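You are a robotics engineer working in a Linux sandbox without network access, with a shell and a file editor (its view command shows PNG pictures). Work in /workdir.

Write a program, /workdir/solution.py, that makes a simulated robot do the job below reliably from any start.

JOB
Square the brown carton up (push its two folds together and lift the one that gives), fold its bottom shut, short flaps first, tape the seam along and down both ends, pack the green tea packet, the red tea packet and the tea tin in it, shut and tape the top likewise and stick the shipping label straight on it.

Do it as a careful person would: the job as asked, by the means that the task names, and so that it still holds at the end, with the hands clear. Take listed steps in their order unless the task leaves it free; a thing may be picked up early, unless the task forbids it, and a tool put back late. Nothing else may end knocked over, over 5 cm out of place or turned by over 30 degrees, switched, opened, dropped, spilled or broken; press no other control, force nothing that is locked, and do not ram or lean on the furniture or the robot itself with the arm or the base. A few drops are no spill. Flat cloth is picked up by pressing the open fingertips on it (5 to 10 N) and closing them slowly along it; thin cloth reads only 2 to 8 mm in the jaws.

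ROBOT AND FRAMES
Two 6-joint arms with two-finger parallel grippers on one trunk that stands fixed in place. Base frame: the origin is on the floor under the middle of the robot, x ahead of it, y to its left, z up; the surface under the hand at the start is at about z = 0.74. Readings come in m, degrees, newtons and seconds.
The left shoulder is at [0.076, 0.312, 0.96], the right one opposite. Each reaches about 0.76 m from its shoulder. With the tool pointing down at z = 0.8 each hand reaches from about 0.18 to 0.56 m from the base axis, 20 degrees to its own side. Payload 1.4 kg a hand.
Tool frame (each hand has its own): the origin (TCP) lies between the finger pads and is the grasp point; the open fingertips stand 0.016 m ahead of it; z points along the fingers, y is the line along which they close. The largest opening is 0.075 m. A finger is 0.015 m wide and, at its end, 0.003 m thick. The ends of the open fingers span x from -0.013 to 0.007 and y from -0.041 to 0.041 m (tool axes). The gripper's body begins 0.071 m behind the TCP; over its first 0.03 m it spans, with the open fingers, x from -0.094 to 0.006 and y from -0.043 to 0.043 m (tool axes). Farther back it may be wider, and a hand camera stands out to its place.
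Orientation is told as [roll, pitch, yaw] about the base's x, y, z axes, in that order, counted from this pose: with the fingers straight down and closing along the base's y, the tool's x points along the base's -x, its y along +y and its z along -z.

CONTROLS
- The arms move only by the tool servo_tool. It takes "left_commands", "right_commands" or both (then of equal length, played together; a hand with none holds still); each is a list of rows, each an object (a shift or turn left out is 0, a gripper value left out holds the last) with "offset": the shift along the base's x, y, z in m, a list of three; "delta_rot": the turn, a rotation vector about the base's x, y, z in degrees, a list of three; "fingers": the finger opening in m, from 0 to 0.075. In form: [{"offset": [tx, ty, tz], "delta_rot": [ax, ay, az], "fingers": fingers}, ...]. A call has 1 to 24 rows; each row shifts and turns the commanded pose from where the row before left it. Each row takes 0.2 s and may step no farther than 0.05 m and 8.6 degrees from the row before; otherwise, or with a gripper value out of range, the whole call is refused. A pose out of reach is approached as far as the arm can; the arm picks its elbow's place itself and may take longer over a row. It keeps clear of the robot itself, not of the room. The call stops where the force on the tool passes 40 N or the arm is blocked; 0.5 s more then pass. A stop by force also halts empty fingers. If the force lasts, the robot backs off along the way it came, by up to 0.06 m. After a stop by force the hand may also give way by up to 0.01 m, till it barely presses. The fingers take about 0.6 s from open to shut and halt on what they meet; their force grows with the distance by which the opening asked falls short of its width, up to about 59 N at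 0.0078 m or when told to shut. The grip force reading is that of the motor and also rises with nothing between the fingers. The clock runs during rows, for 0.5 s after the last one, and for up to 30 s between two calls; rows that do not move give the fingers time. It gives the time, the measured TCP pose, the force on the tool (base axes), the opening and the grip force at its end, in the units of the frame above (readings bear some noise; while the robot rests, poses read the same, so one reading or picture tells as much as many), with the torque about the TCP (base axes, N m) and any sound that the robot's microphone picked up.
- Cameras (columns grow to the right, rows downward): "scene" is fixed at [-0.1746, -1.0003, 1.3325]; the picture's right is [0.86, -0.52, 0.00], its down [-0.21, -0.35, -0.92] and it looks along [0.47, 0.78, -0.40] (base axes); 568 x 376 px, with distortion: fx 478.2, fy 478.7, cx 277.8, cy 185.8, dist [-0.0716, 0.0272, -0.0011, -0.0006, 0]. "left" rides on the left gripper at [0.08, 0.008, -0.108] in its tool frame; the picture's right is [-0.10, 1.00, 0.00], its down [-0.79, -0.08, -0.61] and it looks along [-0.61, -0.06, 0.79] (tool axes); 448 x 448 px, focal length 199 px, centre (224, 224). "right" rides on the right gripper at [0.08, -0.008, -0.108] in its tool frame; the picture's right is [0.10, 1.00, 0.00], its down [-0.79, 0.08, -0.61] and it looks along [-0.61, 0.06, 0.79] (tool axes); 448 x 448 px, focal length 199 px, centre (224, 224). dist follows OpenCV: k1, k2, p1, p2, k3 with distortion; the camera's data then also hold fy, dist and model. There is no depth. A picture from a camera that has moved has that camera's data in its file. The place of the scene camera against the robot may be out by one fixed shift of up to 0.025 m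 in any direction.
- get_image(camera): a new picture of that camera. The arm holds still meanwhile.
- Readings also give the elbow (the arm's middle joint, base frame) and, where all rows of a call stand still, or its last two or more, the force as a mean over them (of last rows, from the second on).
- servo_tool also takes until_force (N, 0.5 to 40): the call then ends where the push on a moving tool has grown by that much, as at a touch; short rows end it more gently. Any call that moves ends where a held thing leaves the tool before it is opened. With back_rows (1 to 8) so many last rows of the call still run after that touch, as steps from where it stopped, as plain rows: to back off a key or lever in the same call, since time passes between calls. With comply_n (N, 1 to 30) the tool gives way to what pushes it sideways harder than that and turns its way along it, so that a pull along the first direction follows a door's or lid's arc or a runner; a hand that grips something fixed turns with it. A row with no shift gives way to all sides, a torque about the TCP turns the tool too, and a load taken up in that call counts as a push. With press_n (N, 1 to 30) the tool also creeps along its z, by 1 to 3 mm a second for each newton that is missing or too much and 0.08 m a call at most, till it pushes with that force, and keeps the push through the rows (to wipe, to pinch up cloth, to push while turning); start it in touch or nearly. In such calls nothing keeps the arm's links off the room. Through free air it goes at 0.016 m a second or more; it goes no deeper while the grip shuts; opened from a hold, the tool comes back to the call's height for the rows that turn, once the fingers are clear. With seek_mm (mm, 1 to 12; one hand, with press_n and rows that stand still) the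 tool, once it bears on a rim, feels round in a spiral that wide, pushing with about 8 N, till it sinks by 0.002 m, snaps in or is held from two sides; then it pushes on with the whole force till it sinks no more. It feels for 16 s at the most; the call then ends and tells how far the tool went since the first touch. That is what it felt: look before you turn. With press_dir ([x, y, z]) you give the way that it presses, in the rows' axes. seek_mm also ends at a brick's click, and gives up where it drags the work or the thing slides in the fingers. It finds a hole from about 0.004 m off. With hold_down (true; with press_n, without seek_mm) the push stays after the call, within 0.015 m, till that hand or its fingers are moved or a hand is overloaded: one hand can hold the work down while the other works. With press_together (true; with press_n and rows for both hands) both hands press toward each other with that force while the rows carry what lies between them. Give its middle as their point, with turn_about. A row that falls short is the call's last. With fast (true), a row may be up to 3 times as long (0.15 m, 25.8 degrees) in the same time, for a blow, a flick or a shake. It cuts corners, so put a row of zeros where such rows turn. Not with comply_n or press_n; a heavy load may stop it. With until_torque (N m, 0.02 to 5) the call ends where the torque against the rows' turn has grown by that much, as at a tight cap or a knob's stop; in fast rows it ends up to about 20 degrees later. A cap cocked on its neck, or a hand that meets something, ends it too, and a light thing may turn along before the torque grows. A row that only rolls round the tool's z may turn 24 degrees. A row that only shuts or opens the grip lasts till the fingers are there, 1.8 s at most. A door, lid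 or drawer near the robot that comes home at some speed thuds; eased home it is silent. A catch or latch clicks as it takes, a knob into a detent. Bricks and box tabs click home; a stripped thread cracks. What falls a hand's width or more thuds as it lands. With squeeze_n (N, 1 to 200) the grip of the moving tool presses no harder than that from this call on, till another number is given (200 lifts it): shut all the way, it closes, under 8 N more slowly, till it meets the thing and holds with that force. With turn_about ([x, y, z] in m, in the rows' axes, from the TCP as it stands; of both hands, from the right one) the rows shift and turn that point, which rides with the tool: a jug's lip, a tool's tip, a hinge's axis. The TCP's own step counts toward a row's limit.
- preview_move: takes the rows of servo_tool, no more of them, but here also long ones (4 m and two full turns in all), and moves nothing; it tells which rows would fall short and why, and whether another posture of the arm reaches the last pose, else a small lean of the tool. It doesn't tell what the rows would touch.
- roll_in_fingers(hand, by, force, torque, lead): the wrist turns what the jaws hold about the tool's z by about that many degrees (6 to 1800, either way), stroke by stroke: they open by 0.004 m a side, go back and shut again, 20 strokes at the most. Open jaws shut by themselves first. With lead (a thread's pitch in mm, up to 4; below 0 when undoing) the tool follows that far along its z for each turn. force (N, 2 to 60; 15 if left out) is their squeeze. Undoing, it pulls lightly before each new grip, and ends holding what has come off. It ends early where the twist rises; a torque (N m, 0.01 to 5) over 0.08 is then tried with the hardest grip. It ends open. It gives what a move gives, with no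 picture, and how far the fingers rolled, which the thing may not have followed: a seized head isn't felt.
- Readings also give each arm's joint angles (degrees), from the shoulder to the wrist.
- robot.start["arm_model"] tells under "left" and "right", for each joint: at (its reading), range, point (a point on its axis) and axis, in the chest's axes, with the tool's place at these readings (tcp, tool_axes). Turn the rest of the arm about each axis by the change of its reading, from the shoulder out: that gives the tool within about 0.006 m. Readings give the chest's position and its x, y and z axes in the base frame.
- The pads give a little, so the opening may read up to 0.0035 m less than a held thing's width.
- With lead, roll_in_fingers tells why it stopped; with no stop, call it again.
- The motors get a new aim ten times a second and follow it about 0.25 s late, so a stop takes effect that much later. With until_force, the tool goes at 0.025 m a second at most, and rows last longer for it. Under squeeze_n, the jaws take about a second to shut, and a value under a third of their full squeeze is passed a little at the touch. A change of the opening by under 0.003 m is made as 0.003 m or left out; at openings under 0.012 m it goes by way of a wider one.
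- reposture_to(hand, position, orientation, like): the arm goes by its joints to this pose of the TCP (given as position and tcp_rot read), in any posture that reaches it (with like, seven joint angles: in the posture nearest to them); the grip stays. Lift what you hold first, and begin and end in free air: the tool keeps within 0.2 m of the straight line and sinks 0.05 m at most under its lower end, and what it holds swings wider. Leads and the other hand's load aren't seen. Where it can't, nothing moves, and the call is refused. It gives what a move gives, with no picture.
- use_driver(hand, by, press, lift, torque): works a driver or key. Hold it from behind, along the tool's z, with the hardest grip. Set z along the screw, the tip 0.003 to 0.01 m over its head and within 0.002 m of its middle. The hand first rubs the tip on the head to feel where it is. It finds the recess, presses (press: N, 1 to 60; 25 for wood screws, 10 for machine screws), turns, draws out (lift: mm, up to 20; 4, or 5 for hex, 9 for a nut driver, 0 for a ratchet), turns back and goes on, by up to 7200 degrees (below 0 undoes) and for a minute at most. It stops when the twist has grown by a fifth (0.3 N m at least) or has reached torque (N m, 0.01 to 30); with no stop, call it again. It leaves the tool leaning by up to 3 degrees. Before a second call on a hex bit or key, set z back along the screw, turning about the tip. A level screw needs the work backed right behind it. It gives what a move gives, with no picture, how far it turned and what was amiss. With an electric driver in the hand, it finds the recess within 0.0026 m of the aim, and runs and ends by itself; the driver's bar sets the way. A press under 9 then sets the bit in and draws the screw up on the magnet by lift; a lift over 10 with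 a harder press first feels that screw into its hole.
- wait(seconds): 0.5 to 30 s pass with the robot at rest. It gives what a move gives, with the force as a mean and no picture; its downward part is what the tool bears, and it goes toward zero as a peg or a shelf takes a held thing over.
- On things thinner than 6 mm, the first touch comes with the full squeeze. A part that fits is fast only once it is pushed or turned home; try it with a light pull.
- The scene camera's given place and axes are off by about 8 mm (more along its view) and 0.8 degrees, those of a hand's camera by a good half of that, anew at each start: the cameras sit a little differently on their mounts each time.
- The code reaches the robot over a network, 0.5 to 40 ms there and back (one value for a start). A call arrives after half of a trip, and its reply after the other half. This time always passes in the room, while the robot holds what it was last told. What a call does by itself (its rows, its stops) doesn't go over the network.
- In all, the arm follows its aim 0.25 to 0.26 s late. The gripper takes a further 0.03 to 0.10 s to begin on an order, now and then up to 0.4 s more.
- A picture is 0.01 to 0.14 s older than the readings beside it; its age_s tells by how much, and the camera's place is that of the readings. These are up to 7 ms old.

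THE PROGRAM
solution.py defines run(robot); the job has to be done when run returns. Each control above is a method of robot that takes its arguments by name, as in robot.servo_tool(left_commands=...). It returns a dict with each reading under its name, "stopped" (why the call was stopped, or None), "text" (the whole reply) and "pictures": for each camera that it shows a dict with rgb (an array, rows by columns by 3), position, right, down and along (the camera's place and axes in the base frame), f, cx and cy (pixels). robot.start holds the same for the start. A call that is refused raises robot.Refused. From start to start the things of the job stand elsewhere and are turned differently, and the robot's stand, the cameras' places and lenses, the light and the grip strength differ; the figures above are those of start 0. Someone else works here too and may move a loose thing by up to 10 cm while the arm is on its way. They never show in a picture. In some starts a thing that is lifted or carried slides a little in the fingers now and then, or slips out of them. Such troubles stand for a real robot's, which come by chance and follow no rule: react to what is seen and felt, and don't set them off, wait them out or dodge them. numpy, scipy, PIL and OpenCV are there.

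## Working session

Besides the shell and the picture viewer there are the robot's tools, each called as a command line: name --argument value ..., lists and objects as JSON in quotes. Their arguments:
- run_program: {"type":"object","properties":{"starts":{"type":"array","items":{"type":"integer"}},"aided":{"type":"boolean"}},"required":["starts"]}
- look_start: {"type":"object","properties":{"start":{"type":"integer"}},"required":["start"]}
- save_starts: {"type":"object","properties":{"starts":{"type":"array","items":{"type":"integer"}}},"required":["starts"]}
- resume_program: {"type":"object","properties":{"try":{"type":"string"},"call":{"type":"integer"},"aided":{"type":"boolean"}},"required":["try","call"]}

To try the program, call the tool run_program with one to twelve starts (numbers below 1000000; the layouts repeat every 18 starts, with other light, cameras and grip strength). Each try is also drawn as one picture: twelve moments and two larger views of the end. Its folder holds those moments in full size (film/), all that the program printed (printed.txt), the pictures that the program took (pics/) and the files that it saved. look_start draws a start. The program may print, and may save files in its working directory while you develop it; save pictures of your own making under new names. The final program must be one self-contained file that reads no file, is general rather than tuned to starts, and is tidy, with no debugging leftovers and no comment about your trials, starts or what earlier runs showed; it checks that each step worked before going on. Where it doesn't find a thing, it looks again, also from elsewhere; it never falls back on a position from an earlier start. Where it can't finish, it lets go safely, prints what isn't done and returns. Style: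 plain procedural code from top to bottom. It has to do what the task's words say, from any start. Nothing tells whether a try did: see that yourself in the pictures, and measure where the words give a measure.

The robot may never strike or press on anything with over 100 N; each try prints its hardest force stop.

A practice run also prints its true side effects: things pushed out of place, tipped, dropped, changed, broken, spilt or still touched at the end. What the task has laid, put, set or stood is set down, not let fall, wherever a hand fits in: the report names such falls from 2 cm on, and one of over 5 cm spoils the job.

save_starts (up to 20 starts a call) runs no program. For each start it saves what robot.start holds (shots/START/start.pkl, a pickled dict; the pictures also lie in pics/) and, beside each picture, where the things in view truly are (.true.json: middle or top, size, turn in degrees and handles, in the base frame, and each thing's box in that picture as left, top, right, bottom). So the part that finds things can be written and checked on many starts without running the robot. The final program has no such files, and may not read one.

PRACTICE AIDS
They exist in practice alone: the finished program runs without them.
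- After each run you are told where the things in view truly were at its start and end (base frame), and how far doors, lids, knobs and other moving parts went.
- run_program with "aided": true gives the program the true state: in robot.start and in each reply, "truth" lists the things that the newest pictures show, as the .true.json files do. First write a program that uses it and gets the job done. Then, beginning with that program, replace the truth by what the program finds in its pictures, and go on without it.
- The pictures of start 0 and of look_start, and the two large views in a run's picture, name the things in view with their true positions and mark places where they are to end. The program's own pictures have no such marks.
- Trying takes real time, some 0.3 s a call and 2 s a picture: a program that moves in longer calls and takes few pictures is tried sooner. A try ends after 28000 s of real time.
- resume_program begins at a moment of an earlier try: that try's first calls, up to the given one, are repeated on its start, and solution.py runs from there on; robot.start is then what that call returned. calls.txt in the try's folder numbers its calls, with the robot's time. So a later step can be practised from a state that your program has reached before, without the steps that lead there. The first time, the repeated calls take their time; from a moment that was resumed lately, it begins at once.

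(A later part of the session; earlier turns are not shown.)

run_program --starts '[0,1,5,6]' --aided true

```text
start 0: the program ran to its end; ended at 674 s after 340 calls; force stops 0; side effects: none; picture: runs/054_start0/film.png
truly, at the start (base frame, m): brown carton middle [0.43, -0.141, 0.742], turned -91.0 degrees; tea packet middle [0.379, 0.246, 0.768], turned -91.0 degrees; brown carton inside top [0.385, -0.141, 0.818], turned -91.0 degrees; tea packet middle [0.376, 0.084, 0.768], turned -91.0 degrees; tea tin middle [0.378, 0.165, 0.768], turned -91.0 degrees; shipping label middle [0.548, 0.162, 0.823], turned -91.0 degrees; brown carton left bottom flap middle [0.345, -0.11, 0.748], turned to 0.0 degrees (shut 90.0, open 0.0); brown carton front bottom flap middle [0.341, -0.14, 0.742], turned to 0.0 degrees (shut 90.0, open 0.0); brown carton left wall middle [0.43, -0.111, 0.748], turned to 2.0 degrees (shut 90.0, open 0.0); brown carton back bottom flap middle [0.339, -0.29, 0.751], turned to 0.0 degrees (shut 90.0, open 0.0); brown carton left top flap middle [0.515, -0.112, 0.748], turned to 0.0 degrees (shut 90.0, open 0.0); brown carton back wall middle [0.427, -0.291, 0.751], turned to 178.0 degrees (shut 90.0, open 0.0); brown carton right bottom flap middle [0.342, -0.32, 0.744], turned to -0.0 degrees (shut 90.0, open 0.0); brown carton front top flap middle [0.519, -0.143, 0.742], turned to 0.0 degrees (shut 90.0, open 0.0); brown carton right wall middle [0.427, -0.321, 0.744], turned to 2.0 degrees (shut 90.0, open 0.0); brown carton back top flap middle [0.516, -0.292, 0.751], turned to 0.0 degrees (shut 90.0, open 0.0)
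truly, at the end (base frame, m): brown carton middle [0.351, -0.084, 0.866], turned -96.0 degrees; tea packet middle [0.379, 0.246, 0.768], turned -91.0 degrees; brown carton inside top [0.427, -0.092, 0.911], turned -96.0 degrees; tea packet middle [0.373, 0.09, 0.768], turned -86.0 degrees; tea tin middle [0.378, 0.165, 0.768], turned -91.0 degrees; shipping label middle [0.548, 0.162, 0.823], turned -91.0 degrees; brown carton back bottom flap middle [0.497, -0.1, 0.955], turned to 9.6 degrees (shut 90.0, open 0.0); brown carton front bottom flap middle [0.355, -0.084, 0.955], turned to 5.9 degrees (shut 90.0, open 0.0); brown carton right bottom flap middle [0.421, -0.161, 0.918], turned to 83.4 degrees (shut 90.0, open 0.0); brown carton back wall middle [0.504, -0.1, 0.866], turned to 90.4 degrees (shut 90.0, open 0.0); brown carton left bottom flap middle [0.434, -0.023, 0.919], turned to 80.6 degrees (shut 90.0, open 0.0); brown carton right wall middle [0.417, -0.198, 0.866], turned to 89.6 degrees (shut 90.0, open 0.0); brown carton left wall middle [0.438, 0.014, 0.866], turned to 89.6 degrees (shut 90.0, open 0.0); brown carton front top flap middle [0.351, -0.084, 0.778], turned to 0.1 degrees (shut 90.0, open 0.0); brown carton right top flap middle [0.416, -0.198, 0.782], turned to 0.0 degrees (shut 90.0, open 0.0); brown carton left top flap middle [0.438, 0.014, 0.782], turned to -0.0 degrees (shut 90.0, open 0.0)
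truly, parts that move: brown carton left bottom flap turns from 90 (shut) to 0 (open) degrees: 0 at the start, 0 to 133.5 on the way, 80.6 at the end; brown carton front bottom flap turns from 90 (shut) to 0 (open) degrees: 0 at the start, -1.5 to 18.8 on the way, 5.9 at the end; brown carton left wall turns from 90 (shut) to 0 (open) degrees: 2 at the start, 2 to 135.1 on the way, 89.6 at the end; brown carton back bottom flap turns from 90 (shut) to 0 (open) degrees: 0 at the start, -1.5 to 23 on the way, 9.6 at the end; brown carton left top flap turns from 90 (shut) to 0 (open) degrees: 0 at the start, 0 to 0 on the way, -0 at the end; brown carton back wall turns from 90 (shut) to 0 (open) degrees: 178 at the start, 45 to 178 on the way, 90.4 at the end; brown carton right bottom flap turns from 90 (shut) to 0 (open) degrees: -0 at the start, -0 to 137.7 on the way, 83.4 at the end; brown carton front top flap turns from 90 (shut) to 0 (open) degrees: 0 at the start, -2.8 to 1.5 on the way, 0.1 at the end
Could not fold the long bottom flaps: a long flap stands up again.
Could not fold the long bottom flaps: a long flap stands up again.
Could not fold the long bottom flaps: a long flap stands up again.

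start 1: the program ran to its end; ended at 689 s after 350 calls; force stops 0; side effects: none; picture: runs/054_start1/film.png
truly, at the start (base frame, m): brown carton middle [0.429, -0.195, 0.742], turned -76.0 degrees; tea packet middle [0.346, 0.146, 0.768], turned -90.0 degrees; brown carton inside top [0.386, -0.206, 0.818], turned -76.0 degrees; tea packet middle [0.346, -0.016, 0.768], turned -90.0 degrees; tea tin middle [0.346, 0.065, 0.768], turned -90.0 degrees; shipping label middle [0.516, 0.065, 0.823], turned -90.0 degrees; parts board middle [0.446, 0.065, 0.744], turned -90.0 degrees; brown carton left bottom flap middle [0.339, -0.187, 0.748], turned to 0.0 degrees (shut 90.0, open 0.0); brown carton front bottom flap middle [0.343, -0.217, 0.742], turned to 0.1 degrees (shut 90.0, open 0.0); label feeder middle [0.542, 0.065, 0.785], turned -90.0 degrees; brown carton left wall middle [0.421, -0.166, 0.748], turned to 2.0 degrees (shut 90.0, open 0.0); tea towel middle [0.429, 0.296, 0.768], its own corners [[0.437, 0.395, 0.749], [0.537, 0.352, 0.745], [0.493, 0.296, 0.775], [0.313, 0.304, 0.745]], 17% lying open; washing tub middle [0.446, 0.315, 0.77], turned -90.0 degrees; brown carton back bottom flap middle [0.38, -0.362, 0.751], turned to 0.0 degrees (shut 90.0, open 0.0); brown carton left top flap middle [0.504, -0.145, 0.748], turned to 0.0 degrees (shut 90.0, open 0.0); brown carton front top flap middle [0.515, -0.173, 0.742], turned to 0.1 degrees (shut 90.0, open 0.0)
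truly, at the end (base frame, m): brown carton middle [0.343, -0.181, 0.866], turned -96.0 degrees; tea packet middle [0.346, 0.146, 0.768], turned -90.0 degrees; tea packet middle [0.344, -0.01, 0.768], turned -86.0 degrees; tea tin middle [0.346, 0.065, 0.768], turned -90.0 degrees; shipping label middle [0.516, 0.065, 0.823], turned -90.0 degrees; brown carton back bottom flap middle [0.489, -0.197, 0.955], turned to 10.1 degrees (shut 90.0, open 0.0); brown carton front bottom flap middle [0.349, -0.182, 0.955], turned to 9.3 degrees (shut 90.0, open 0.0); brown carton right bottom flap middle [0.411, -0.258, 0.919], turned to 81.5 degrees (shut 90.0, open 0.0); brown carton back wall middle [0.495, -0.198, 0.866], turned to 90.0 degrees (shut 90.0, open 0.0); brown carton left bottom flap middle [0.427, -0.121, 0.919], turned to 81.1 degrees (shut 90.0, open 0.0); brown carton right wall middle [0.407, -0.296, 0.866], turned to 90.0 degrees (shut 90.0, open 0.0); brown carton left wall middle [0.431, -0.083, 0.866], turned to 90.0 degrees (shut 90.0, open 0.0); brown carton front top flap middle [0.343, -0.181, 0.778], turned to 0.1 degrees (shut 90.0, open 0.0); brown carton back top flap middle [0.495, -0.198, 0.778], turned to 0.1 degrees (shut 90.0, open 0.0); leaflet middle [0.712, -0.256, 0.873], turned -90.0 degrees; brown carton right top flap middle [0.407, -0.296, 0.782], turned to -0.0 degrees (shut 90.0, open 0.0)
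truly, parts that move: brown carton left bottom flap turns from 90 (shut) to 0 (open) degrees: 0 at the start, 0 to 134.7 on the way, 81.1 at the end; brown carton front bottom flap turns from 90 (shut) to 0 (open) degrees: 0.1 at the start, -1.1 to 22.3 on the way, 9.3 at the end; brown carton left wall turns from 90 (shut) to 0 (open) degrees: 2 at the start, 2 to 135.1 on the way, 90 at the end; brown carton back bottom flap turns from 90 (shut) to 0 (open) degrees: 0 at the start, -0.8 to 22.8 on the way, 10.1 at the end; brown carton left top flap turns from 90 (shut) to 0 (open) degrees: 0 at the start, 0 to 0 on the way, 0 at the end; brown carton front top flap turns from 90 (shut) to 0 (open) degrees: 0.1 at the start, -1.5 to 4.4 on the way, 0.1 at the end; brown carton back wall turns from 90 (shut) to 0 (open) degrees: 178 at the start, 44.9 to 178 on the way, 90 at the end; brown carton right bottom flap turns from 90 (shut) to 0 (open) degrees: -0 at the start, -0 to 135.3 on the way, 81.5 at the end
Could not fold the long bottom flaps: a long flap stands up again.
Could not fold the long bottom flaps: a long flap stands up again.
Could not fold the long bottom flaps: a long flap stands up again.

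start 5: the program ran to its end; ended at 676 s after 338 calls; force stops 0; side effects: none; picture: runs/054_start5/film.png
truly, at the start (base frame, m): tea packet middle [0.38, 0.232, 0.768], turned -90.0 degrees; brown carton inside top [0.45, -0.124, 0.818], turned -83.0 degrees; tea packet middle [0.38, 0.07, 0.768], turned -90.0 degrees; tea tin middle [0.38, 0.151, 0.768], turned -90.0 degrees; shipping label middle [0.55, 0.151, 0.823], turned -90.0 degrees; brown carton left bottom flap middle [0.407, -0.099, 0.748], turned to 0.0 degrees (shut 90.0, open 0.0); brown carton front bottom flap middle [0.407, -0.129, 0.742], turned to 0.0 degrees (shut 90.0, open 0.0); parts board middle [0.48, 0.151, 0.744], turned -90.0 degrees; brown carton left wall middle [0.491, -0.089, 0.748], turned to 2.0 degrees (shut 90.0, open 0.0); brown carton back bottom flap middle [0.424, -0.278, 0.751], turned to 0.0 degrees (shut 90.0, open 0.0); brown carton right bottom flap middle [0.431, -0.307, 0.744], turned to -0.0 degrees (shut 90.0, open 0.0); label feeder middle [0.576, 0.151, 0.785], turned -90.0 degrees; brown carton back wall middle [0.512, -0.267, 0.751], turned to 178.0 degrees (shut 90.0, open 0.0); brown carton left top flap middle [0.576, -0.079, 0.748], turned to 0.0 degrees (shut 90.0, open 0.0); brown carton right wall middle [0.516, -0.298, 0.744], turned to 2.0 degrees (shut 90.0, open 0.0); tea towel middle [0.479, 0.396, 0.768], its own corners [[0.487, 0.495, 0.749], [0.587, 0.452, 0.745], [0.543, 0.396, 0.775], [0.363, 0.404, 0.745]], 17% lying open
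truly, at the end (base frame, m): brown carton middle [0.341, -0.098, 0.866], turned -94.0 degrees; tea packet middle [0.38, 0.232, 0.768], turned -90.0 degrees; brown carton inside top [0.418, -0.103, 0.911], turned -94.0 degrees; tea packet middle [0.403, 0.093, 0.768], turned -85.0 degrees; tea tin middle [0.38, 0.151, 0.768], turned -90.0 degrees; shipping label middle [0.55, 0.151, 0.823], turned -90.0 degrees; brown carton back bottom flap middle [0.488, -0.108, 0.955], turned to 9.1 degrees (shut 90.0, open 0.0); brown carton front bottom flap middle [0.346, -0.098, 0.955], turned to 7.6 degrees (shut 90.0, open 0.0); brown carton right bottom flap middle [0.413, -0.172, 0.918], turned to 82.7 degrees (shut 90.0, open 0.0); brown carton back wall middle [0.494, -0.109, 0.866], turned to 90.1 degrees (shut 90.0, open 0.0); brown carton left bottom flap middle [0.423, -0.034, 0.919], turned to 80.8 degrees (shut 90.0, open 0.0); brown carton right wall middle [0.41, -0.21, 0.866], turned to 89.9 degrees (shut 90.0, open 0.0); brown carton left wall middle [0.426, 0.003, 0.866], turned to 89.9 degrees (shut 90.0, open 0.0); brown carton back top flap middle [0.494, -0.109, 0.778], turned to 0.0 degrees (shut 90.0, open 0.0); brown carton front top flap middle [0.341, -0.098, 0.778], turned to -0.2 degrees (shut 90.0, open 0.0); brown carton right top flap middle [0.41, -0.21, 0.782], turned to 0.0 degrees (shut 90.0, open 0.0)
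truly, parts that move: brown carton left bottom flap turns from 90 (shut) to 0 (open) degrees: 0 at the start, 0 to 135.3 on the way, 80.8 at the end; brown carton front bottom flap turns from 90 (shut) to 0 (open) degrees: 0 at the start, -0.1 to 19.6 on the way, 7.6 at the end; brown carton left wall turns from 90 (shut) to 0 (open) degrees: 2 at the start, 2 to 135.1 on the way, 89.9 at the end; brown carton back bottom flap turns from 90 (shut) to 0 (open) degrees: 0 at the start, 0 to 21.8 on the way, 9.1 at the end; brown carton right bottom flap turns from 90 (shut) to 0 (open) degrees: -0 at the start, -0 to 136.7 on the way, 82.7 at the end; brown carton back wall turns from 90 (shut) to 0 (open) degrees: 178 at the start, 45 to 178 on the way, 90.1 at the end; brown carton left top flap turns from 90 (shut) to 0 (open) degrees: 0 at the start, 0 to 0 on the way, -0 at the end; brown carton right wall turns from 90 (shut) to 0 (open) degrees: 2 at the start, 2 to 135.1 on the way, 89.9 at the end
Could not fold the long bottom flaps: a long flap stands up again.
Could not fold the long bottom flaps: a long flap stands up again.
Could not fold the long bottom flaps: a long flap stands up again.

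start 6: the program ran to its end; ended at 683 s after 344 calls; force stops 0; side effects: none; picture: runs/054_start6/film.png
truly, at the start (base frame, m): brown carton middle [0.396, -0.252, 0.742], turned -99.0 degrees; tea packet middle [0.332, 0.092, 0.768], turned -89.0 degrees; brown carton inside top [0.352, -0.246, 0.818], turned -99.0 degrees; tea packet middle [0.336, -0.07, 0.768], turned -89.0 degrees; tea tin middle [0.334, 0.011, 0.768], turned -89.0 degrees; shipping label middle [0.504, 0.015, 0.823], turned -89.0 degrees; brown carton left bottom flap middle [0.317, -0.21, 0.748], turned to 0.0 degrees (shut 90.0, open 0.0); brown carton front bottom flap middle [0.308, -0.239, 0.742], turned to 0.0 degrees (shut 90.0, open 0.0); brown carton left wall middle [0.4, -0.223, 0.748], turned to 2.0 degrees (shut 90.0, open 0.0); brown carton back bottom flap middle [0.285, -0.387, 0.751], turned to 0.0 degrees (shut 90.0, open 0.0); brown carton back wall middle [0.373, -0.401, 0.751], turned to 178.0 degrees (shut 90.0, open 0.0); brown carton left top flap middle [0.484, -0.235, 0.748], turned to 0.0 degrees (shut 90.0, open 0.0); brown carton front top flap middle [0.484, -0.266, 0.742], turned to 0.0 degrees (shut 90.0, open 0.0); tea towel middle [0.429, 0.246, 0.768], its own corners [[0.437, 0.345, 0.749], [0.537, 0.303, 0.745], [0.493, 0.246, 0.775], [0.313, 0.254, 0.745]], 17% lying open; brown carton back top flap middle [0.461, -0.414, 0.751], turned to 0.0 degrees (shut 90.0, open 0.0); washing tub middle [0.446, 0.265, 0.77], turned -90.0 degrees
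truly, at the end (base frame, m): brown carton middle [0.355, -0.234, 0.866], turned -99.0 degrees; brown carton inside top [0.431, -0.246, 0.911], turned -99.0 degrees; tea packet middle [0.336, -0.07, 0.768], turned -89.0 degrees; shipping label middle [0.504, 0.015, 0.823], turned -89.0 degrees; brown carton front bottom flap middle [0.36, -0.234, 0.955], turned to 7.0 degrees (shut 90.0, open 0.0); brown carton back bottom flap middle [0.502, -0.256, 0.955], turned to 7.8 degrees (shut 90.0, open 0.0); brown carton right bottom flap middle [0.42, -0.314, 0.92], turned to 80.4 degrees (shut 90.0, open 0.0); brown carton back wall middle [0.507, -0.257, 0.866], turned to 89.7 degrees (shut 90.0, open 0.0); brown carton left bottom flap middle [0.442, -0.177, 0.919], turned to 81.4 degrees (shut 90.0, open 0.0); brown carton left wall middle [0.448, -0.14, 0.866], turned to 90.3 degrees (shut 90.0, open 0.0); brown carton front top flap middle [0.356, -0.234, 0.778], turned to 1.1 degrees (shut 90.0, open 0.0); brown carton back top flap middle [0.507, -0.257, 0.778], turned to 0.6 degrees (shut 90.0, open 0.0); leaflet middle [0.712, -0.306, 0.873], turned -90.0 degrees; brown carton left top flap middle [0.448, -0.14, 0.782], turned to -0.0 degrees (shut 90.0, open 0.0); label feeder middle [0.53, 0.016, 0.785], turned -89.0 degrees; parts board middle [0.434, 0.013, 0.744], turned -89.0 degrees
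truly, parts that move: brown carton left bottom flap turns from 90 (shut) to 0 (open) degrees: 0 at the start, 0 to 135.9 on the way, 81.4 at the end; brown carton front bottom flap turns from 90 (shut) to 0 (open) degrees: 0 at the start, -0.8 to 18.1 on the way, 7 at the end; brown carton left wall turns from 90 (shut) to 0 (open) degrees: 2 at the start, 2 to 135.1 on the way, 90.3 at the end; brown carton back bottom flap turns from 90 (shut) to 0 (open) degrees: 0 at the start, -0.5 to 19.6 on the way, 7.8 at the end; brown carton back wall turns from 90 (shut) to 0 (open) degrees: 178 at the start, 45 to 178 on the way, 89.7 at the end; brown carton left top flap turns from 90 (shut) to 0 (open) degrees: 0 at the start, 0 to 0 on the way, -0 at the end; brown carton front top flap turns from 90 (shut) to 0 (open) degrees: 0 at the start, 0 to 2.7 on the way, 1.1 at the end; brown carton back top flap turns from 90 (shut) to 0 (open) degrees: 0 at the start, -0.1 to 1.7 on the way, 0.6 at the end
Could not square the carton up: the carton is not square.
Could not fold the long bottom flaps: a long flap stands up again.
Could not fold the long bottom flaps: a long flap stands up again.
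Could not fold the long bottom flaps: a long flap stands up again.
```

```bash
cd /workdir; ls; wc -l src/*.py; cat src/7_fold.py; cat dev/lg.sh
```

```text
dev
pics
runs
shots
solution.py
src
start0
  213 src/1_base.py
  111 src/2_things.py
  310 src/3_vision.py
  343 src/4_motion.py
  193 src/5_survey.py
  188 src/6_square.py
  153 src/7_fold.py
  199 src/8a_tape.py
  162 src/8b_pack.py
   41 src/9_run.py
 1913 total
# ---------------------------------------------------------------- turning and folding the carton

def pinching(state, hold, gap, push, lean, rise=0):
    """The shut fingertips of both hands are at the same point of the two short walls."""
    axes, moment = axes_of(state), dict(carton=state)
    for hand, side in SIDES.items():
        point = state[:3] + axes @ (hold + side * np.array([LENGTH / 2 + CARD + gap, -0.003, 0])) + rise * Z
        moment[hand] = Aim(point, turn(lean * axes[:, 0]) @ pointing(90, state[YAW] - 90 - side * 35, 0), -side * push * axes[:, 0], 0)
    return moment


def carrying(goal, hold, push):
    """The moments of taking the carton to a new state. Held off its middle, it swings a quarter turn."""
    start = S.things["carton"].copy()
    goal = np.r_[goal[:WALLS], start[WALLS:]]
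    shares = np.linspace(0, 1, 7)[1:]
    states = [resting("carton", start + share * (goal - start)) for share in shares]
    first, last = (state[:3] + axes_of(state) @ hold for state in (start, goal))
    swings = goal[ROLL] != start[ROLL]
    top = np.r_[last[:2], max(state[2] + (axes_of(state) @ hold)[2] for state in states) + (0.015 if swings else 0.003)]
    moments = [pinching(start, hold, 0.05, 0, 45, 0.1), pinching(start, hold, 0.018, 0, 35), pinching(start, hold, 0, push, 35)]
    for share, state in zip(shares, states):
        state[:3] = first + share * (top - first) - axes_of(state) @ hold
        moments.append(pinching(state, hold, 0, push, 35 + 35 * swings * share))
    lean = 35 + 35 * swings
    return moments + [pinching(goal, hold, 0, push, lean), pinching(goal, hold, 0.025, 0, lean), pinching(goal, hold, 0.055, 0, 45, 0.08)]


def carry(goal, hold, push):
    _, beside, pinch, *way, down, loose, away = approach(lambda: carrying(goal, hold, push), dict.fromkeys(SIDES, ANY_WAY))
    move(beside)
    settle(*SIDES)
    move(pinch, step=0.008)
    move(*way, step=0.01)
    trim(SIDES, 0.7, axes_of(goal)[:, 0])
    move(down, step=0.006)
    move(loose, step=0.008)
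    move(away)


def turn_over(roll, place, yaw):
    """Tumbles the carton away from the robot, quarter by quarter, till it has this roll."""
    for _ in range(5):
        state = S.things["carton"]
        latest = np.ceil(state[ROLL] / 90) * 90
        look("carton", [placed(state, state[YAW], angle) for angle in (latest, latest - 90)])
        state, across = S.things["carton"], carton_axes()[2]
        if state[ROLL] == roll:
            return
        hold = -0.035 * across if state[ROLL] % 180 else -0.05 * across - 0.011 * Z
        carry(placed(place, yaw, state[ROLL] + 90), hold @ axes_of(state), 5)
    raise Trouble("the carton does not turn over")


def bring(place, yaw):
    """Shifts the standing carton to a place and a turn, unless it is there."""
    for _ in range(4):
        look("carton")
        state = S.things["carton"]
        if np.all(np.abs(state[[0, 1, YAW]] - [*place[:2], yaw]) < [0.018, 0.018, 6]):
            return
        carry(placed(place, yaw), 0.02 * Z @ axes_of(state), 4 if state[ROLL] == 180 else 6)
    raise Trouble("the carton does not go to its place")


def upper_flaps():
    return BOTTOM if S.things["carton"][ROLL] == 180 else TOP


def with_flaps(flaps, angle):
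    state = S.things["carton"].copy()
    state[flaps] = angle
    return state


def folding(long, angle, reach, gap=0, push=0):
    """Each hand's shut fingertips are on one of a pair of upper flaps."""
    centre, along, across = carton_axes()
    moment = dict(carton=with_flaps(upper_flaps()[:2] if long else upper_flaps()[2:], angle))
    for hand, side in SIDES.items():
        if long:
            out, hinge = -side * across, LONG_HINGE * Z - side * (WIDTH / 2 * across - 0.003 * along)
            axes = turn(-25 * along) @ pointing(50, heading(-side * along), -side * 30)
        else:
            out, hinge = side * along, SHORT_HINGE * Z + side * LENGTH / 2 * along
            axes = turn(-20 * along) @ pointing(32, heading(-side * along), -side * 10)
        normal = swing(out, Z, angle)
        moment[hand] = Aim(centre + hinge + reach * swing(Z, -out, angle) + (0.0045 + gap) * normal, axes, -push * normal, 0)
    return moment


def fold(plan, leeway, seconds):
    """Folds a pair of flaps by a plan, holds them at the deepest and lets them rise again.

    Gives False, with the hands clear, where a flap did not follow."""
    _, beside, *moments = approach(plan, dict.fromkeys(SIDES, leeway))
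    deepest = np.argmax([moment["carton"][upper_flaps()].sum() for moment in moments])
    move(beside)
    settle(*SIDES)
    for k, moment in enumerate(moments[:deepest + 1]):
        move(moment, step=0.012)
        if max(map(lag, SIDES)) > 0.022:
            S.bias = {hand: 0.3 * bias for hand, bias in S.bias.items()}
            move(*moments[k::-1], beside, moments[-1], step=0.012)
            return False
        trim(SIDES, 0.6)
    for _ in range(2):
        move(moments[deepest])
        trim(SIDES, 0.6)
    wait(seconds)
    S.bias = {hand: 0.5 * bias for hand, bias in S.bias.items()}
    move(*moments[deepest + 1:], step=0.012)
    return True


def fold_short_flaps():
    """Folds the short flaps on into the carton and holds them, so that they spring back to level."""
    def plan():
        return ([folding(False, 0, 0.075, 0.05), folding(False, 0, 0.058, 0.015)]
                + [folding(False, angle, 0.056, push=min(1 + angle / 12, 4.5)) for angle in range(0, 129, 16)]
                + [folding(False, angle, 0.05, push=push) for angle, push in ((110, 2), (90, 0), (70, 0))]
                + [folding(False, 60, 0.05, 0.02), folding(False, 0, 0.11, 0.02)])

    if S.attempt:
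        bring(S.spot, 90)
    flaps = upper_flaps()[2:]
    folded = fold(plan, [15 * X, 6 * Y, 30 * Z], 60)
    S.things["carton"][flaps] = 88
    look("carton", flaps=flaps)
    if not folded or S.things["carton"][flaps].min() < 65:
        raise Trouble("a short flap stands up again")
    S.things["carton"][flaps] = 88


def fold_long_flaps():
    """Folds the long flaps down and holds them, so that they spring back only half way."""
    def plan():
        return ([folding(True, 0, 0.11, 0.03), folding(True, 0, 0.06, 0.015)]
                + [folding(True, angle, np.interp(angle, [50, 90], [0.06, 0.052]), push=min(1.5 + angle / 10, 6))
                   for angle in (0, 12, 24, 36, 48, 60, 72, 84, 91)]
                + [folding(True, angle, 0.055, push=2) for angle in (70, 50, 30)] + [folding(True, 20, 0.055, 0.02), folding(True, 0, 0.11, 0.03)])

    flaps = upper_flaps()[:2]
    if S.attempt:
        look("carton", flaps=flaps)
        if S.things["carton"][flaps].max() < 15:
            fold_short_flaps()
    folded = fold(plan, ANY_WAY, 20)
    look("carton", [with_flaps(flaps, 53 * folded)], flaps)
    if not folded or S.things["carton"][flaps].min() < 42:
        raise Trouble("a long flap stands up again")


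#!/bin/sh
# lg.sh run pattern [n] [keep flaps]: log lines from the first match of pattern on
grep -v " pic \|/wait\|settle\|follow" /workdir/runs/$1/log.txt | awk "/$2/{f=1} f" | sed 's/ p-\?0 / /g; s/^\(\[[0-9]*\) [0-9]*s\] [a-z_/]*\/\([a-z_]*\)\/move /\1] \2 /; s/^\(\[[0-9]*\) [0-9]*s\]/\1]/; s/  */ /g; s/\[ /[/g; s/ g0 / /g; s/(the readings.*//; s/; the commanded.*//' | if [ -z "$4" ]; then sed 's/\[[-0-9nan ]*|[-0-9nan ]*\]//g'; else cat; fi | cut -c1-170 | head -${3:-20}
```

```bash
cd /workdir; cat src/4_motion.py
```

```text
# ---------------------------------------------------------------- moving

def send(paths, openings, options):
    """Makes one call out of the first rows of joint angles. Gives how many of them it got through."""
    paths = {hand: np.vstack([S.sent[hand], path[:24]]) for hand, path in paths.items()}
    parts, commands = 1, {}
    for hand, path in paths.items():
        _, tcp, axes = arm(hand, path, NOMINAL)
        length = np.maximum(np.linalg.norm(np.diff(tcp, axis=0), axis=1) / 0.045, np.linalg.norm(turn_between(axes[:-1], axes[1:]), axis=1) / 8)
        parts = np.maximum(parts, np.ceil(length).astype(int))
    times = np.concatenate([k + np.linspace(0, 1, count + 1)[1:] for k, count in enumerate(parts)])[:24]
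    for hand, path in paths.items():
        rows = np.array([np.interp(np.r_[0, times], np.arange(len(path)), column) for column in path.T]).T
        _, tcp, axes = arm(hand, rows, NOMINAL)
        commands[hand + "_commands"] = [{"offset": shift.tolist(), "delta_rot": twist.tolist()}
                                        for shift, twist in zip(np.diff(tcp, axis=0), turn_between(axes[:-1], axes[1:]))]
        for row, time in zip(commands[hand + "_commands"], times):
            opening = openings[hand][int(np.ceil(time)) - 1]
            if opening is not None:
                row["fingers"] = S.opening[hand] = float(opening)
        S.sent[hand] = rows[-1]
    S.reply = S.robot.servo_tool(**commands, **options)
    S.heard += str(S.reply.get("heard") or "")
    if S.reply["stopped"]:
        S.sent.update({hand: read_joints(hand) for hand in paths})
        row = re.search(r"row (\d+)", S.reply["stopped"])
        times = np.r_[0, times][:int(row[1]) if row else 1]
    return int(times[-1])


def play(paths, openings, **options):
    """Sends the arms along rows of joint angles. Gives why they were stopped, or None."""
    rows = {hand: [] for hand in paths}
    for hand, path in paths.items():
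        for joints in path:
            S.trend[hand] = np.clip(S.trend[hand] + (joints - S.joints[hand]) / 0.8, -1, 1)
            S.joints[hand] = joints
            rows[hand].append(joints + FRICTION_LAG * S.trend[hand])
    done, stopped = 0, None
    while done < len(path) and not stopped:
        done += send({hand: rows[hand][done:] for hand in paths}, {hand: openings[hand][done:] for hand in paths}, options)
        stopped = S.reply["stopped"]
        check_grips()
        if stopped and "held thing" in stopped:
            stopped = None  # the fingers only came off the carton
    if stopped:
        for hand in paths:
            resume_from_reading(hand)
    return stopped


def check_grips():
    """Notes where the carried things are now. One that has slipped out lies below that place."""
    for hand, name in list(S.carried.items()):
        S.things[name] = state_of(*where(hand))
        if S.reply[hand + "_finger_gap"] < GRIPPED[name] - 0.01:
            S.things[name][2:5] = GUN_HEIGHT if name == "tape gun" else BOARD_TOP, 0, 0
            forget_load(hand)
            raise Trouble(f"the {name} slipped out of the fingers")


def forget_load(hand):
    S.carried.pop(hand, None)
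    S.load[hand] = np.zeros((0, 4))


def resume_from_reading(hand):
    S.sent[hand] = S.joints[hand] = read_joints(hand)
    S.bias[hand], S.trend[hand], S.aim[hand] = np.zeros(6), np.zeros(6), Aim(*where(hand))


def loaded(hand, joints, forces):
    """The joint angles to ask for so that the working point bears with these forces."""
    points = tool_at(hand, joints[:, None] + 0.01 * np.eye(7, 6))[0]
    torques = np.einsum("njk,nk->nj", (points[:, :6] - points[:, 6:]) / np.radians(0.01), forces)
    return joints + np.degrees(torques / STIFFNESS)


def move(*moments, step=0.025, stoppable=False, **options):
    """Leads the hands in straight lines through the aims of the moments.

    A moment is a dict with an aim for each moving hand and, where that changes, the carton's state."""
    legs = {hand: [S.aim[hand]] + [moment[hand] for moment in moments] for hand in SIDES if hand in moments[0]}
    counts = 1
    for leg in legs.values():
        counts = np.maximum(counts, [int(max(np.linalg.norm(b.point - a.point) / step, np.linalg.norm(b.force - a.force) / 3,
                                             np.linalg.norm(turn_between(a.axes, b.axes)) / min(7, 400 * step)) + 0.99)
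                                     for a, b in zip(leg, leg[1:])])
    rows, openings = {}, {}
    for hand, leg in legs.items():
        points, axes, forces, openings[hand] = [], [], [], []
        for a, b, count in zip(leg, leg[1:], counts):
            share = np.linspace(0, 1, count + 1)[1:, None]
            points.append(a.point + share * (b.point - a.point))
            axes.append(turn(share * turn_between(a.axes, b.axes)) @ a.axes)
            forces.append(a.force + share * (b.force - a.force))
            openings[hand] += [b.opening] * count
        joints, spare = joints_for(hand, np.vstack(points), np.vstack(axes))
        if spare.min() < -2:
            raise Trouble(f"the {hand} hand cannot reach")
        rows[hand] = np.clip(loaded(hand, joints, np.vstack(forces)) + S.bias[hand], LOWEST - 5 * np.eye(6)[2], HIGHEST)
    S.aim.update({hand: leg[-1]._replace(opening=None) for hand, leg in legs.items()})
    S.push.update({hand: leg[-1].force for hand, leg in legs.items()})
    stopped = play(rows, openings, **options)
    if "carton" in moments[-1]:
        S.things["carton"] = moments[-1]["carton"].copy()
    if stopped and not stoppable:
        raise Trouble(f"the arm was stopped: {stopped}")
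    return stopped


def use(hand, point=FINGERTIP, frame=EYE):
    """Makes another point and other axes of the tool the ones that aims refer to."""
    old_point, old_frame = S.tool[hand]
    axes = S.aim[hand].axes @ old_frame.T
    S.aim[hand] = S.aim[hand]._replace(point=S.aim[hand].point + axes @ (point - old_point), axes=axes @ frame)
    S.tool[hand] = point, frame


def shifted(hand, shift, force=0 * Z, opening=None):
    return Aim(S.aim[hand].point + shift, S.aim[hand].axes, force, opening)


def withdraw(hands, length):
    """Draws hands back along their fingers, and toward the robot where they would not reach."""
    moment = {}
    for hand in hands:
        point, axes = S.aim[hand][:2]
        ends = point - length * axes @ S.tool[hand][1][2] + np.linspace(0, 0.6, 7)[:, None] * length * unit((FEET[hand] - point) * [1, 1, 0])
        moment[hand] = Aim(ends[np.argmax(np.minimum(joints_for(hand, ends, np.array([axes] * 7))[1], 3))], axes)
    move(moment)


def trim(hands, gain=0.8, bearing=None):
    """Corrects for how far the hands are off their aims, but not in a direction where they bear."""
    for hand in hands:
        point, axes = S.aim[hand][:2]
        if bearing is not None:
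            point = point + bearing * ((where(hand)[0] - point) @ bearing)
        S.bias[hand] = np.clip(S.bias[hand] + gain * (joints_for(hand, point, axes)[0] - read_joints(hand)), -6, 6)


def lag(hand):
    return np.linalg.norm(where(hand)[0] - S.aim[hand].point)


def settle(*hands):
    """Brings hands that are in free air onto their aims."""
    for _ in range(3):
        if max(map(lag, hands)) < 0.0015:
            break
        trim(hands)
        move({hand: S.aim[hand] for hand in hands})


def creep(hand, aim, stride=0.02):
    """Leads a hand straight to its aim in short strides, and gives up where something is in the way."""
    start, way = S.aim[hand], aim.point - S.aim[hand].point
    count = int(np.linalg.norm(way) / stride) + 1
    for share in np.arange(1, count + 1) / count:
        axes = turn(share * turn_between(start.axes, aim.axes)) @ start.axes
        move({hand: Aim(start.point + share * way, axes, aim.force * (share == 1))}, step=0.01)
        if (S.aim[hand].point - where(hand)[0]) @ unit(way) > 0.012:
            raise Trouble(f"something is in the {hand} hand's way")
        trim([hand], 0.7, unit(way))


def grip(hand, opening, **options):
    """Opens or shuts the fingers and gives the gap that they reach."""
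    play({hand: [S.joints[hand]] * 4}, {hand: [opening] * 4}, **options)
    return S.reply[hand + "_finger_gap"]


def wait(seconds):
    parts = int(np.ceil(seconds / 30))
    for _ in range(parts):
        S.reply = S.robot.wait(seconds=seconds / parts)


def room(without=()):
    """What the arms keep clear of: the table, what stands behind the work, and the things."""
    lean = turn(20 * Y)
    back = Solid(np.array([S.far, 0, TABLE]) + 0.5 * lean[:, 0], lean, (0.5, 2, 2))
    return [box((0, -2, 0), (2, 2, TABLE)), back] + S.unknown + ROBOT_BODY[1:] + all_solids(list(without) + list(S.carried.values()))


def freedom(hand, joints, solids, opening=None):
    """How far an arm at these joint angles is from the solids and from the other arm."""
    balls = arm_balls(hand, joints, opening)
    plinth = clearance(balls[..., :-11, :], ROBOT_BODY[:1]).min(-1)
    return np.minimum(np.minimum(clearance(balls, solids).min(-1), plinth), ball_gap(balls, arm_balls(OTHER[hand], read_joints(OTHER[hand]))))


def route(hand, goal, opening):
    """A short smooth way in joint angles that keeps clear of everything, or None."""
    start, solids, random = read_joints(hand), room(), np.random.default_rng(0)
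    opening = max(opening or 0, S.opening[hand])
    share = np.linspace(0, 1, 33)[:, None]
    blend = np.hstack([(1 - share) ** 3, 3 * share * (1 - share) ** 2, 3 * share ** 2 * (1 - share), share ** 3])
    ends = freedom(hand, np.array([start, goal]), solids, opening) - 0.004
    needed = np.minimum(0.03, np.minimum(ends[0] + 0.2 * share[:, 0] ** 1.5, ends[1] + 0.2 * (1 - share[:, 0]) ** 1.5))
    controls = np.linspace(start, goal, 4)[None]
    for attempt in range(30):
        ways = blend @ controls
        lack = np.maximum(needed - freedom(hand, ways, solids, opening), 0).sum(1)
        lack += np.maximum(np.maximum(LOWEST - ways, ways - HIGHEST).max((1, 2)) - 2, 0) / 100
        best = np.argmin(lack * 1e4 + np.linalg.norm(np.diff(ways, axis=1), axis=2).sum(1))
        if lack[best] == 0:
            return ways[best]
        controls = controls[best] + random.normal(size=(24, 4, 6)) * [[0], [1], [1], [0]] * random.uniform(0, 25, (24, 1, 1))
        controls[0] = np.linalg.lstsq(blend, ways[best], rcond=None)[0]
    return None


def travel(moment):
    """Takes the hands through free air to their aims, one after the other."""
    aims = {hand: moment[hand] for hand in SIDES if hand in moment}
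    waiting = dict(aims)
    for hand in list(aims) * 3:
        if hand not in waiting:
            continue
        goal, spare = joints_for(hand, *aims[hand][:2])
        if spare < -2:
            raise Trouble(f"the {hand} hand cannot reach")
        way = route(hand, goal, aims[hand].opening)
        if way is None:
            park(OTHER[hand])
            if OTHER[hand] in aims:
                waiting[OTHER[hand]] = aims[OTHER[hand]]
            continue
        follow(hand, way, aims[hand].opening)
        del waiting[hand]
    if waiting:
        raise Trouble("no free way for the arm")


def follow(hand, way, opening=None):
    speed = 5 if hand in S.carried else 7
    length = np.r_[0, np.cumsum(np.abs(np.diff(way, axis=0)).max(1) + 1e-6)]
    marks = length[-1] * (1 - np.cos(np.linspace(0, np.pi, int(1.3 * length[-1] / speed) + 3)[1:])) / 2
    rows = np.array([np.interp(marks, length, column) for column in way.T]).T
    S.bias[hand], S.aim[hand] = np.zeros(6), Aim(*tool_at(hand, way[-1]))
    stopped = play({hand: rows}, {hand: [opening] * len(rows)})
    if stopped:
        raise Trouble(f"the arm was stopped: {stopped}")


def park(hand):
    """Draws an arm back to its own side."""
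    way = route(hand, np.array([SIDES[hand] * 15, -25, 105, 60, 90, 0]), None)
    if way is None:
        raise Trouble("no free way for the arm")
    follow(hand, way)


def adapt(moments, leeway, tools=None, without=()):
    """Turns the hands about their fingertips as little as reach and room ask for, through all moments.

    `leeway` gives for each hand the turns (in its axes) that cost 1 each. Gives the cost and the tools."""
    tools = {hand: S.tool[hand] if hand in S.carried else (FINGERTIP, EYE) for hand in leeway} | (tools or {})
    solids = room(["carton", *without]) + ROBOT_BODY[:1]
    cartons = [solids_of("carton", moment.get("carton")) for moment in moments]
    columns = np.cumsum([0] + [len(turns) for turns in leeway.values()])

    def tool_for(hand, shares):
        twist = np.broadcast_to(EYE, (len(shares), 3, 3))
        for share, vector in zip(shares.T, leeway[hand]):
            twist = turn(-share[:, None] * vector) @ twist
        return FINGERTIP + twist @ (tools[hand][0] - FINGERTIP), twist @ tools[hand][1]

    def cost(trials):
        total, balls = (trials ** 2).sum(1), {}
        for hand, first, last in zip(leeway, columns, columns[1:]):
            point, frame = tool_for(hand, trials[:, first:last])
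            opening = S.opening[hand]
            for k, moment in enumerate(moments):
                if hand in moment:
                    opening = opening if moment[hand].opening is None else moment[hand].opening
                    axes = moment[hand].axes @ np.swapaxes(frame, 1, 2)
                    joints, spare = solve(hand, moment[hand].point - apply(axes, point), axes)
                    balls[hand, k] = arm_balls(hand, joints, opening)
                    gap = clearance(balls[hand, k][:, TIP_BALLS:len(hand_balls(0))], cartons[k] + solids).min(1)
                    gap = np.minimum(gap, clearance(balls[hand, k][:, -11:], cartons[k] + solids[:-1]).min(1) - 0.01)
                    gap = np.minimum(gap, clearance(balls[hand, k][:, 2:TIP_BALLS], solids[1:]).min(1) + 0.006)
                    if (OTHER[hand], k) in balls:
                        gap = np.minimum(gap, ball_gap(balls[hand, k], balls[OTHER[hand], k]) + 0.002)
                    total += (np.maximum(8 - spare, 0) / 2) ** 2 + (np.maximum(0.008 - gap, 0) / 0.003) ** 2
        return total

    random, best = np.random.default_rng(0), np.zeros((1, columns[-1]))
    for scale in (1, 1, 0.7, 0.5, 0.35, 0.25, 0.15, 0.1):
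        if not columns[-1] or cost(best[:1])[0] < 0.3:
            break
        spread = scale * random.normal(size=(120, columns[-1])) * (random.random((120, columns[-1])) < 0.7)
        trials = np.vstack([best, best[random.integers(len(best), size=120)] + spread])
        best = trials[np.argsort(cost(trials))[:5]]
    return cost(best[:1])[0], {hand: tuple(part[0] for part in tool_for(hand, best[:1, first:last]))
                               for hand, first, last in zip(leeway, columns, columns[1:])}


def turn_hands(moments, leeway, tools=None, without=()):
    for hand, tool in adapt(moments, leeway, tools, without)[1].items():
        use(hand, *tool)


def viewpoint(hand, target, distance, near=None):
    """Joint angles near the given ones from which a hand's camera sees the target from above."""
    random, near = np.random.default_rng(0), read_joints(hand) if near is None else near
    tilt, toward, roll, stretch = random.uniform([0, -180, -180, 0.75], [65, 180, 180, 1.25], (12000, 4)).T
    axes = pointing(tilt, toward, roll) @ turn(7 * Y)
    joints, spare = solve(hand, target - apply(axes, S.mount[hand][0] + (distance * stretch)[:, None] * unit(Z - 0.12 * X)), axes)
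    cost = (((joints - near) / [30, 40, 40, 40, 40, 50]) ** 2).sum(1) + (tilt / 40) ** 4 + ((stretch - 1) / 0.15) ** 2 + 1000 * (spare < 5)
    best = np.argsort(cost)[:150]
    cost = cost[best] + 1000 * np.maximum(0.04 - freedom(hand, joints[best], room()), 0)
    return joints[best[cost.argmin()]]


def glance(hand, target, distance, near=None):
    """Takes a hand's camera to where it sees the target, and a picture."""
    travel({hand: Aim(*tool_at(hand, viewpoint(hand, target, distance, near)))})
    wait(0.5)
    return snap(hand)


def back_off():
    """Takes the hands out of touch: first against the way they pushed, then up."""
    for step in ("sideways", "up"):
        paths = {}
        for hand in SIDES:
            resume_from_reading(hand)
            if step == "sideways":
                ways = [-0.015 * unit(S.push[hand] * [1, 1, 0] + 1e-6 * Z)]
            else:
                ways = [0.05 * unit(Z * rise - reading(hand)[1][:, 2]) for rise in (0.2, 1, 5)]
            if freedom(hand, S.joints[hand], room()) < 0.03 and (step == "up" or S.push[hand][:2].any()):
                joints, spare = joints_for(hand, S.aim[hand].point + ways, np.array([S.aim[hand].axes] * len(ways)))
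                best = np.argmax(freedom(hand, joints, room()) + np.minimum(spare, 0))
                paths[hand] = np.linspace(S.joints[hand], np.clip(joints[best], LOWEST, HIGHEST), 6)[1:]
        if paths:
            play(paths, {hand: [None] * 5 for hand in paths})
    for hand in SIDES:
        resume_from_reading(hand)
        S.push[hand] = 0 * Z
```

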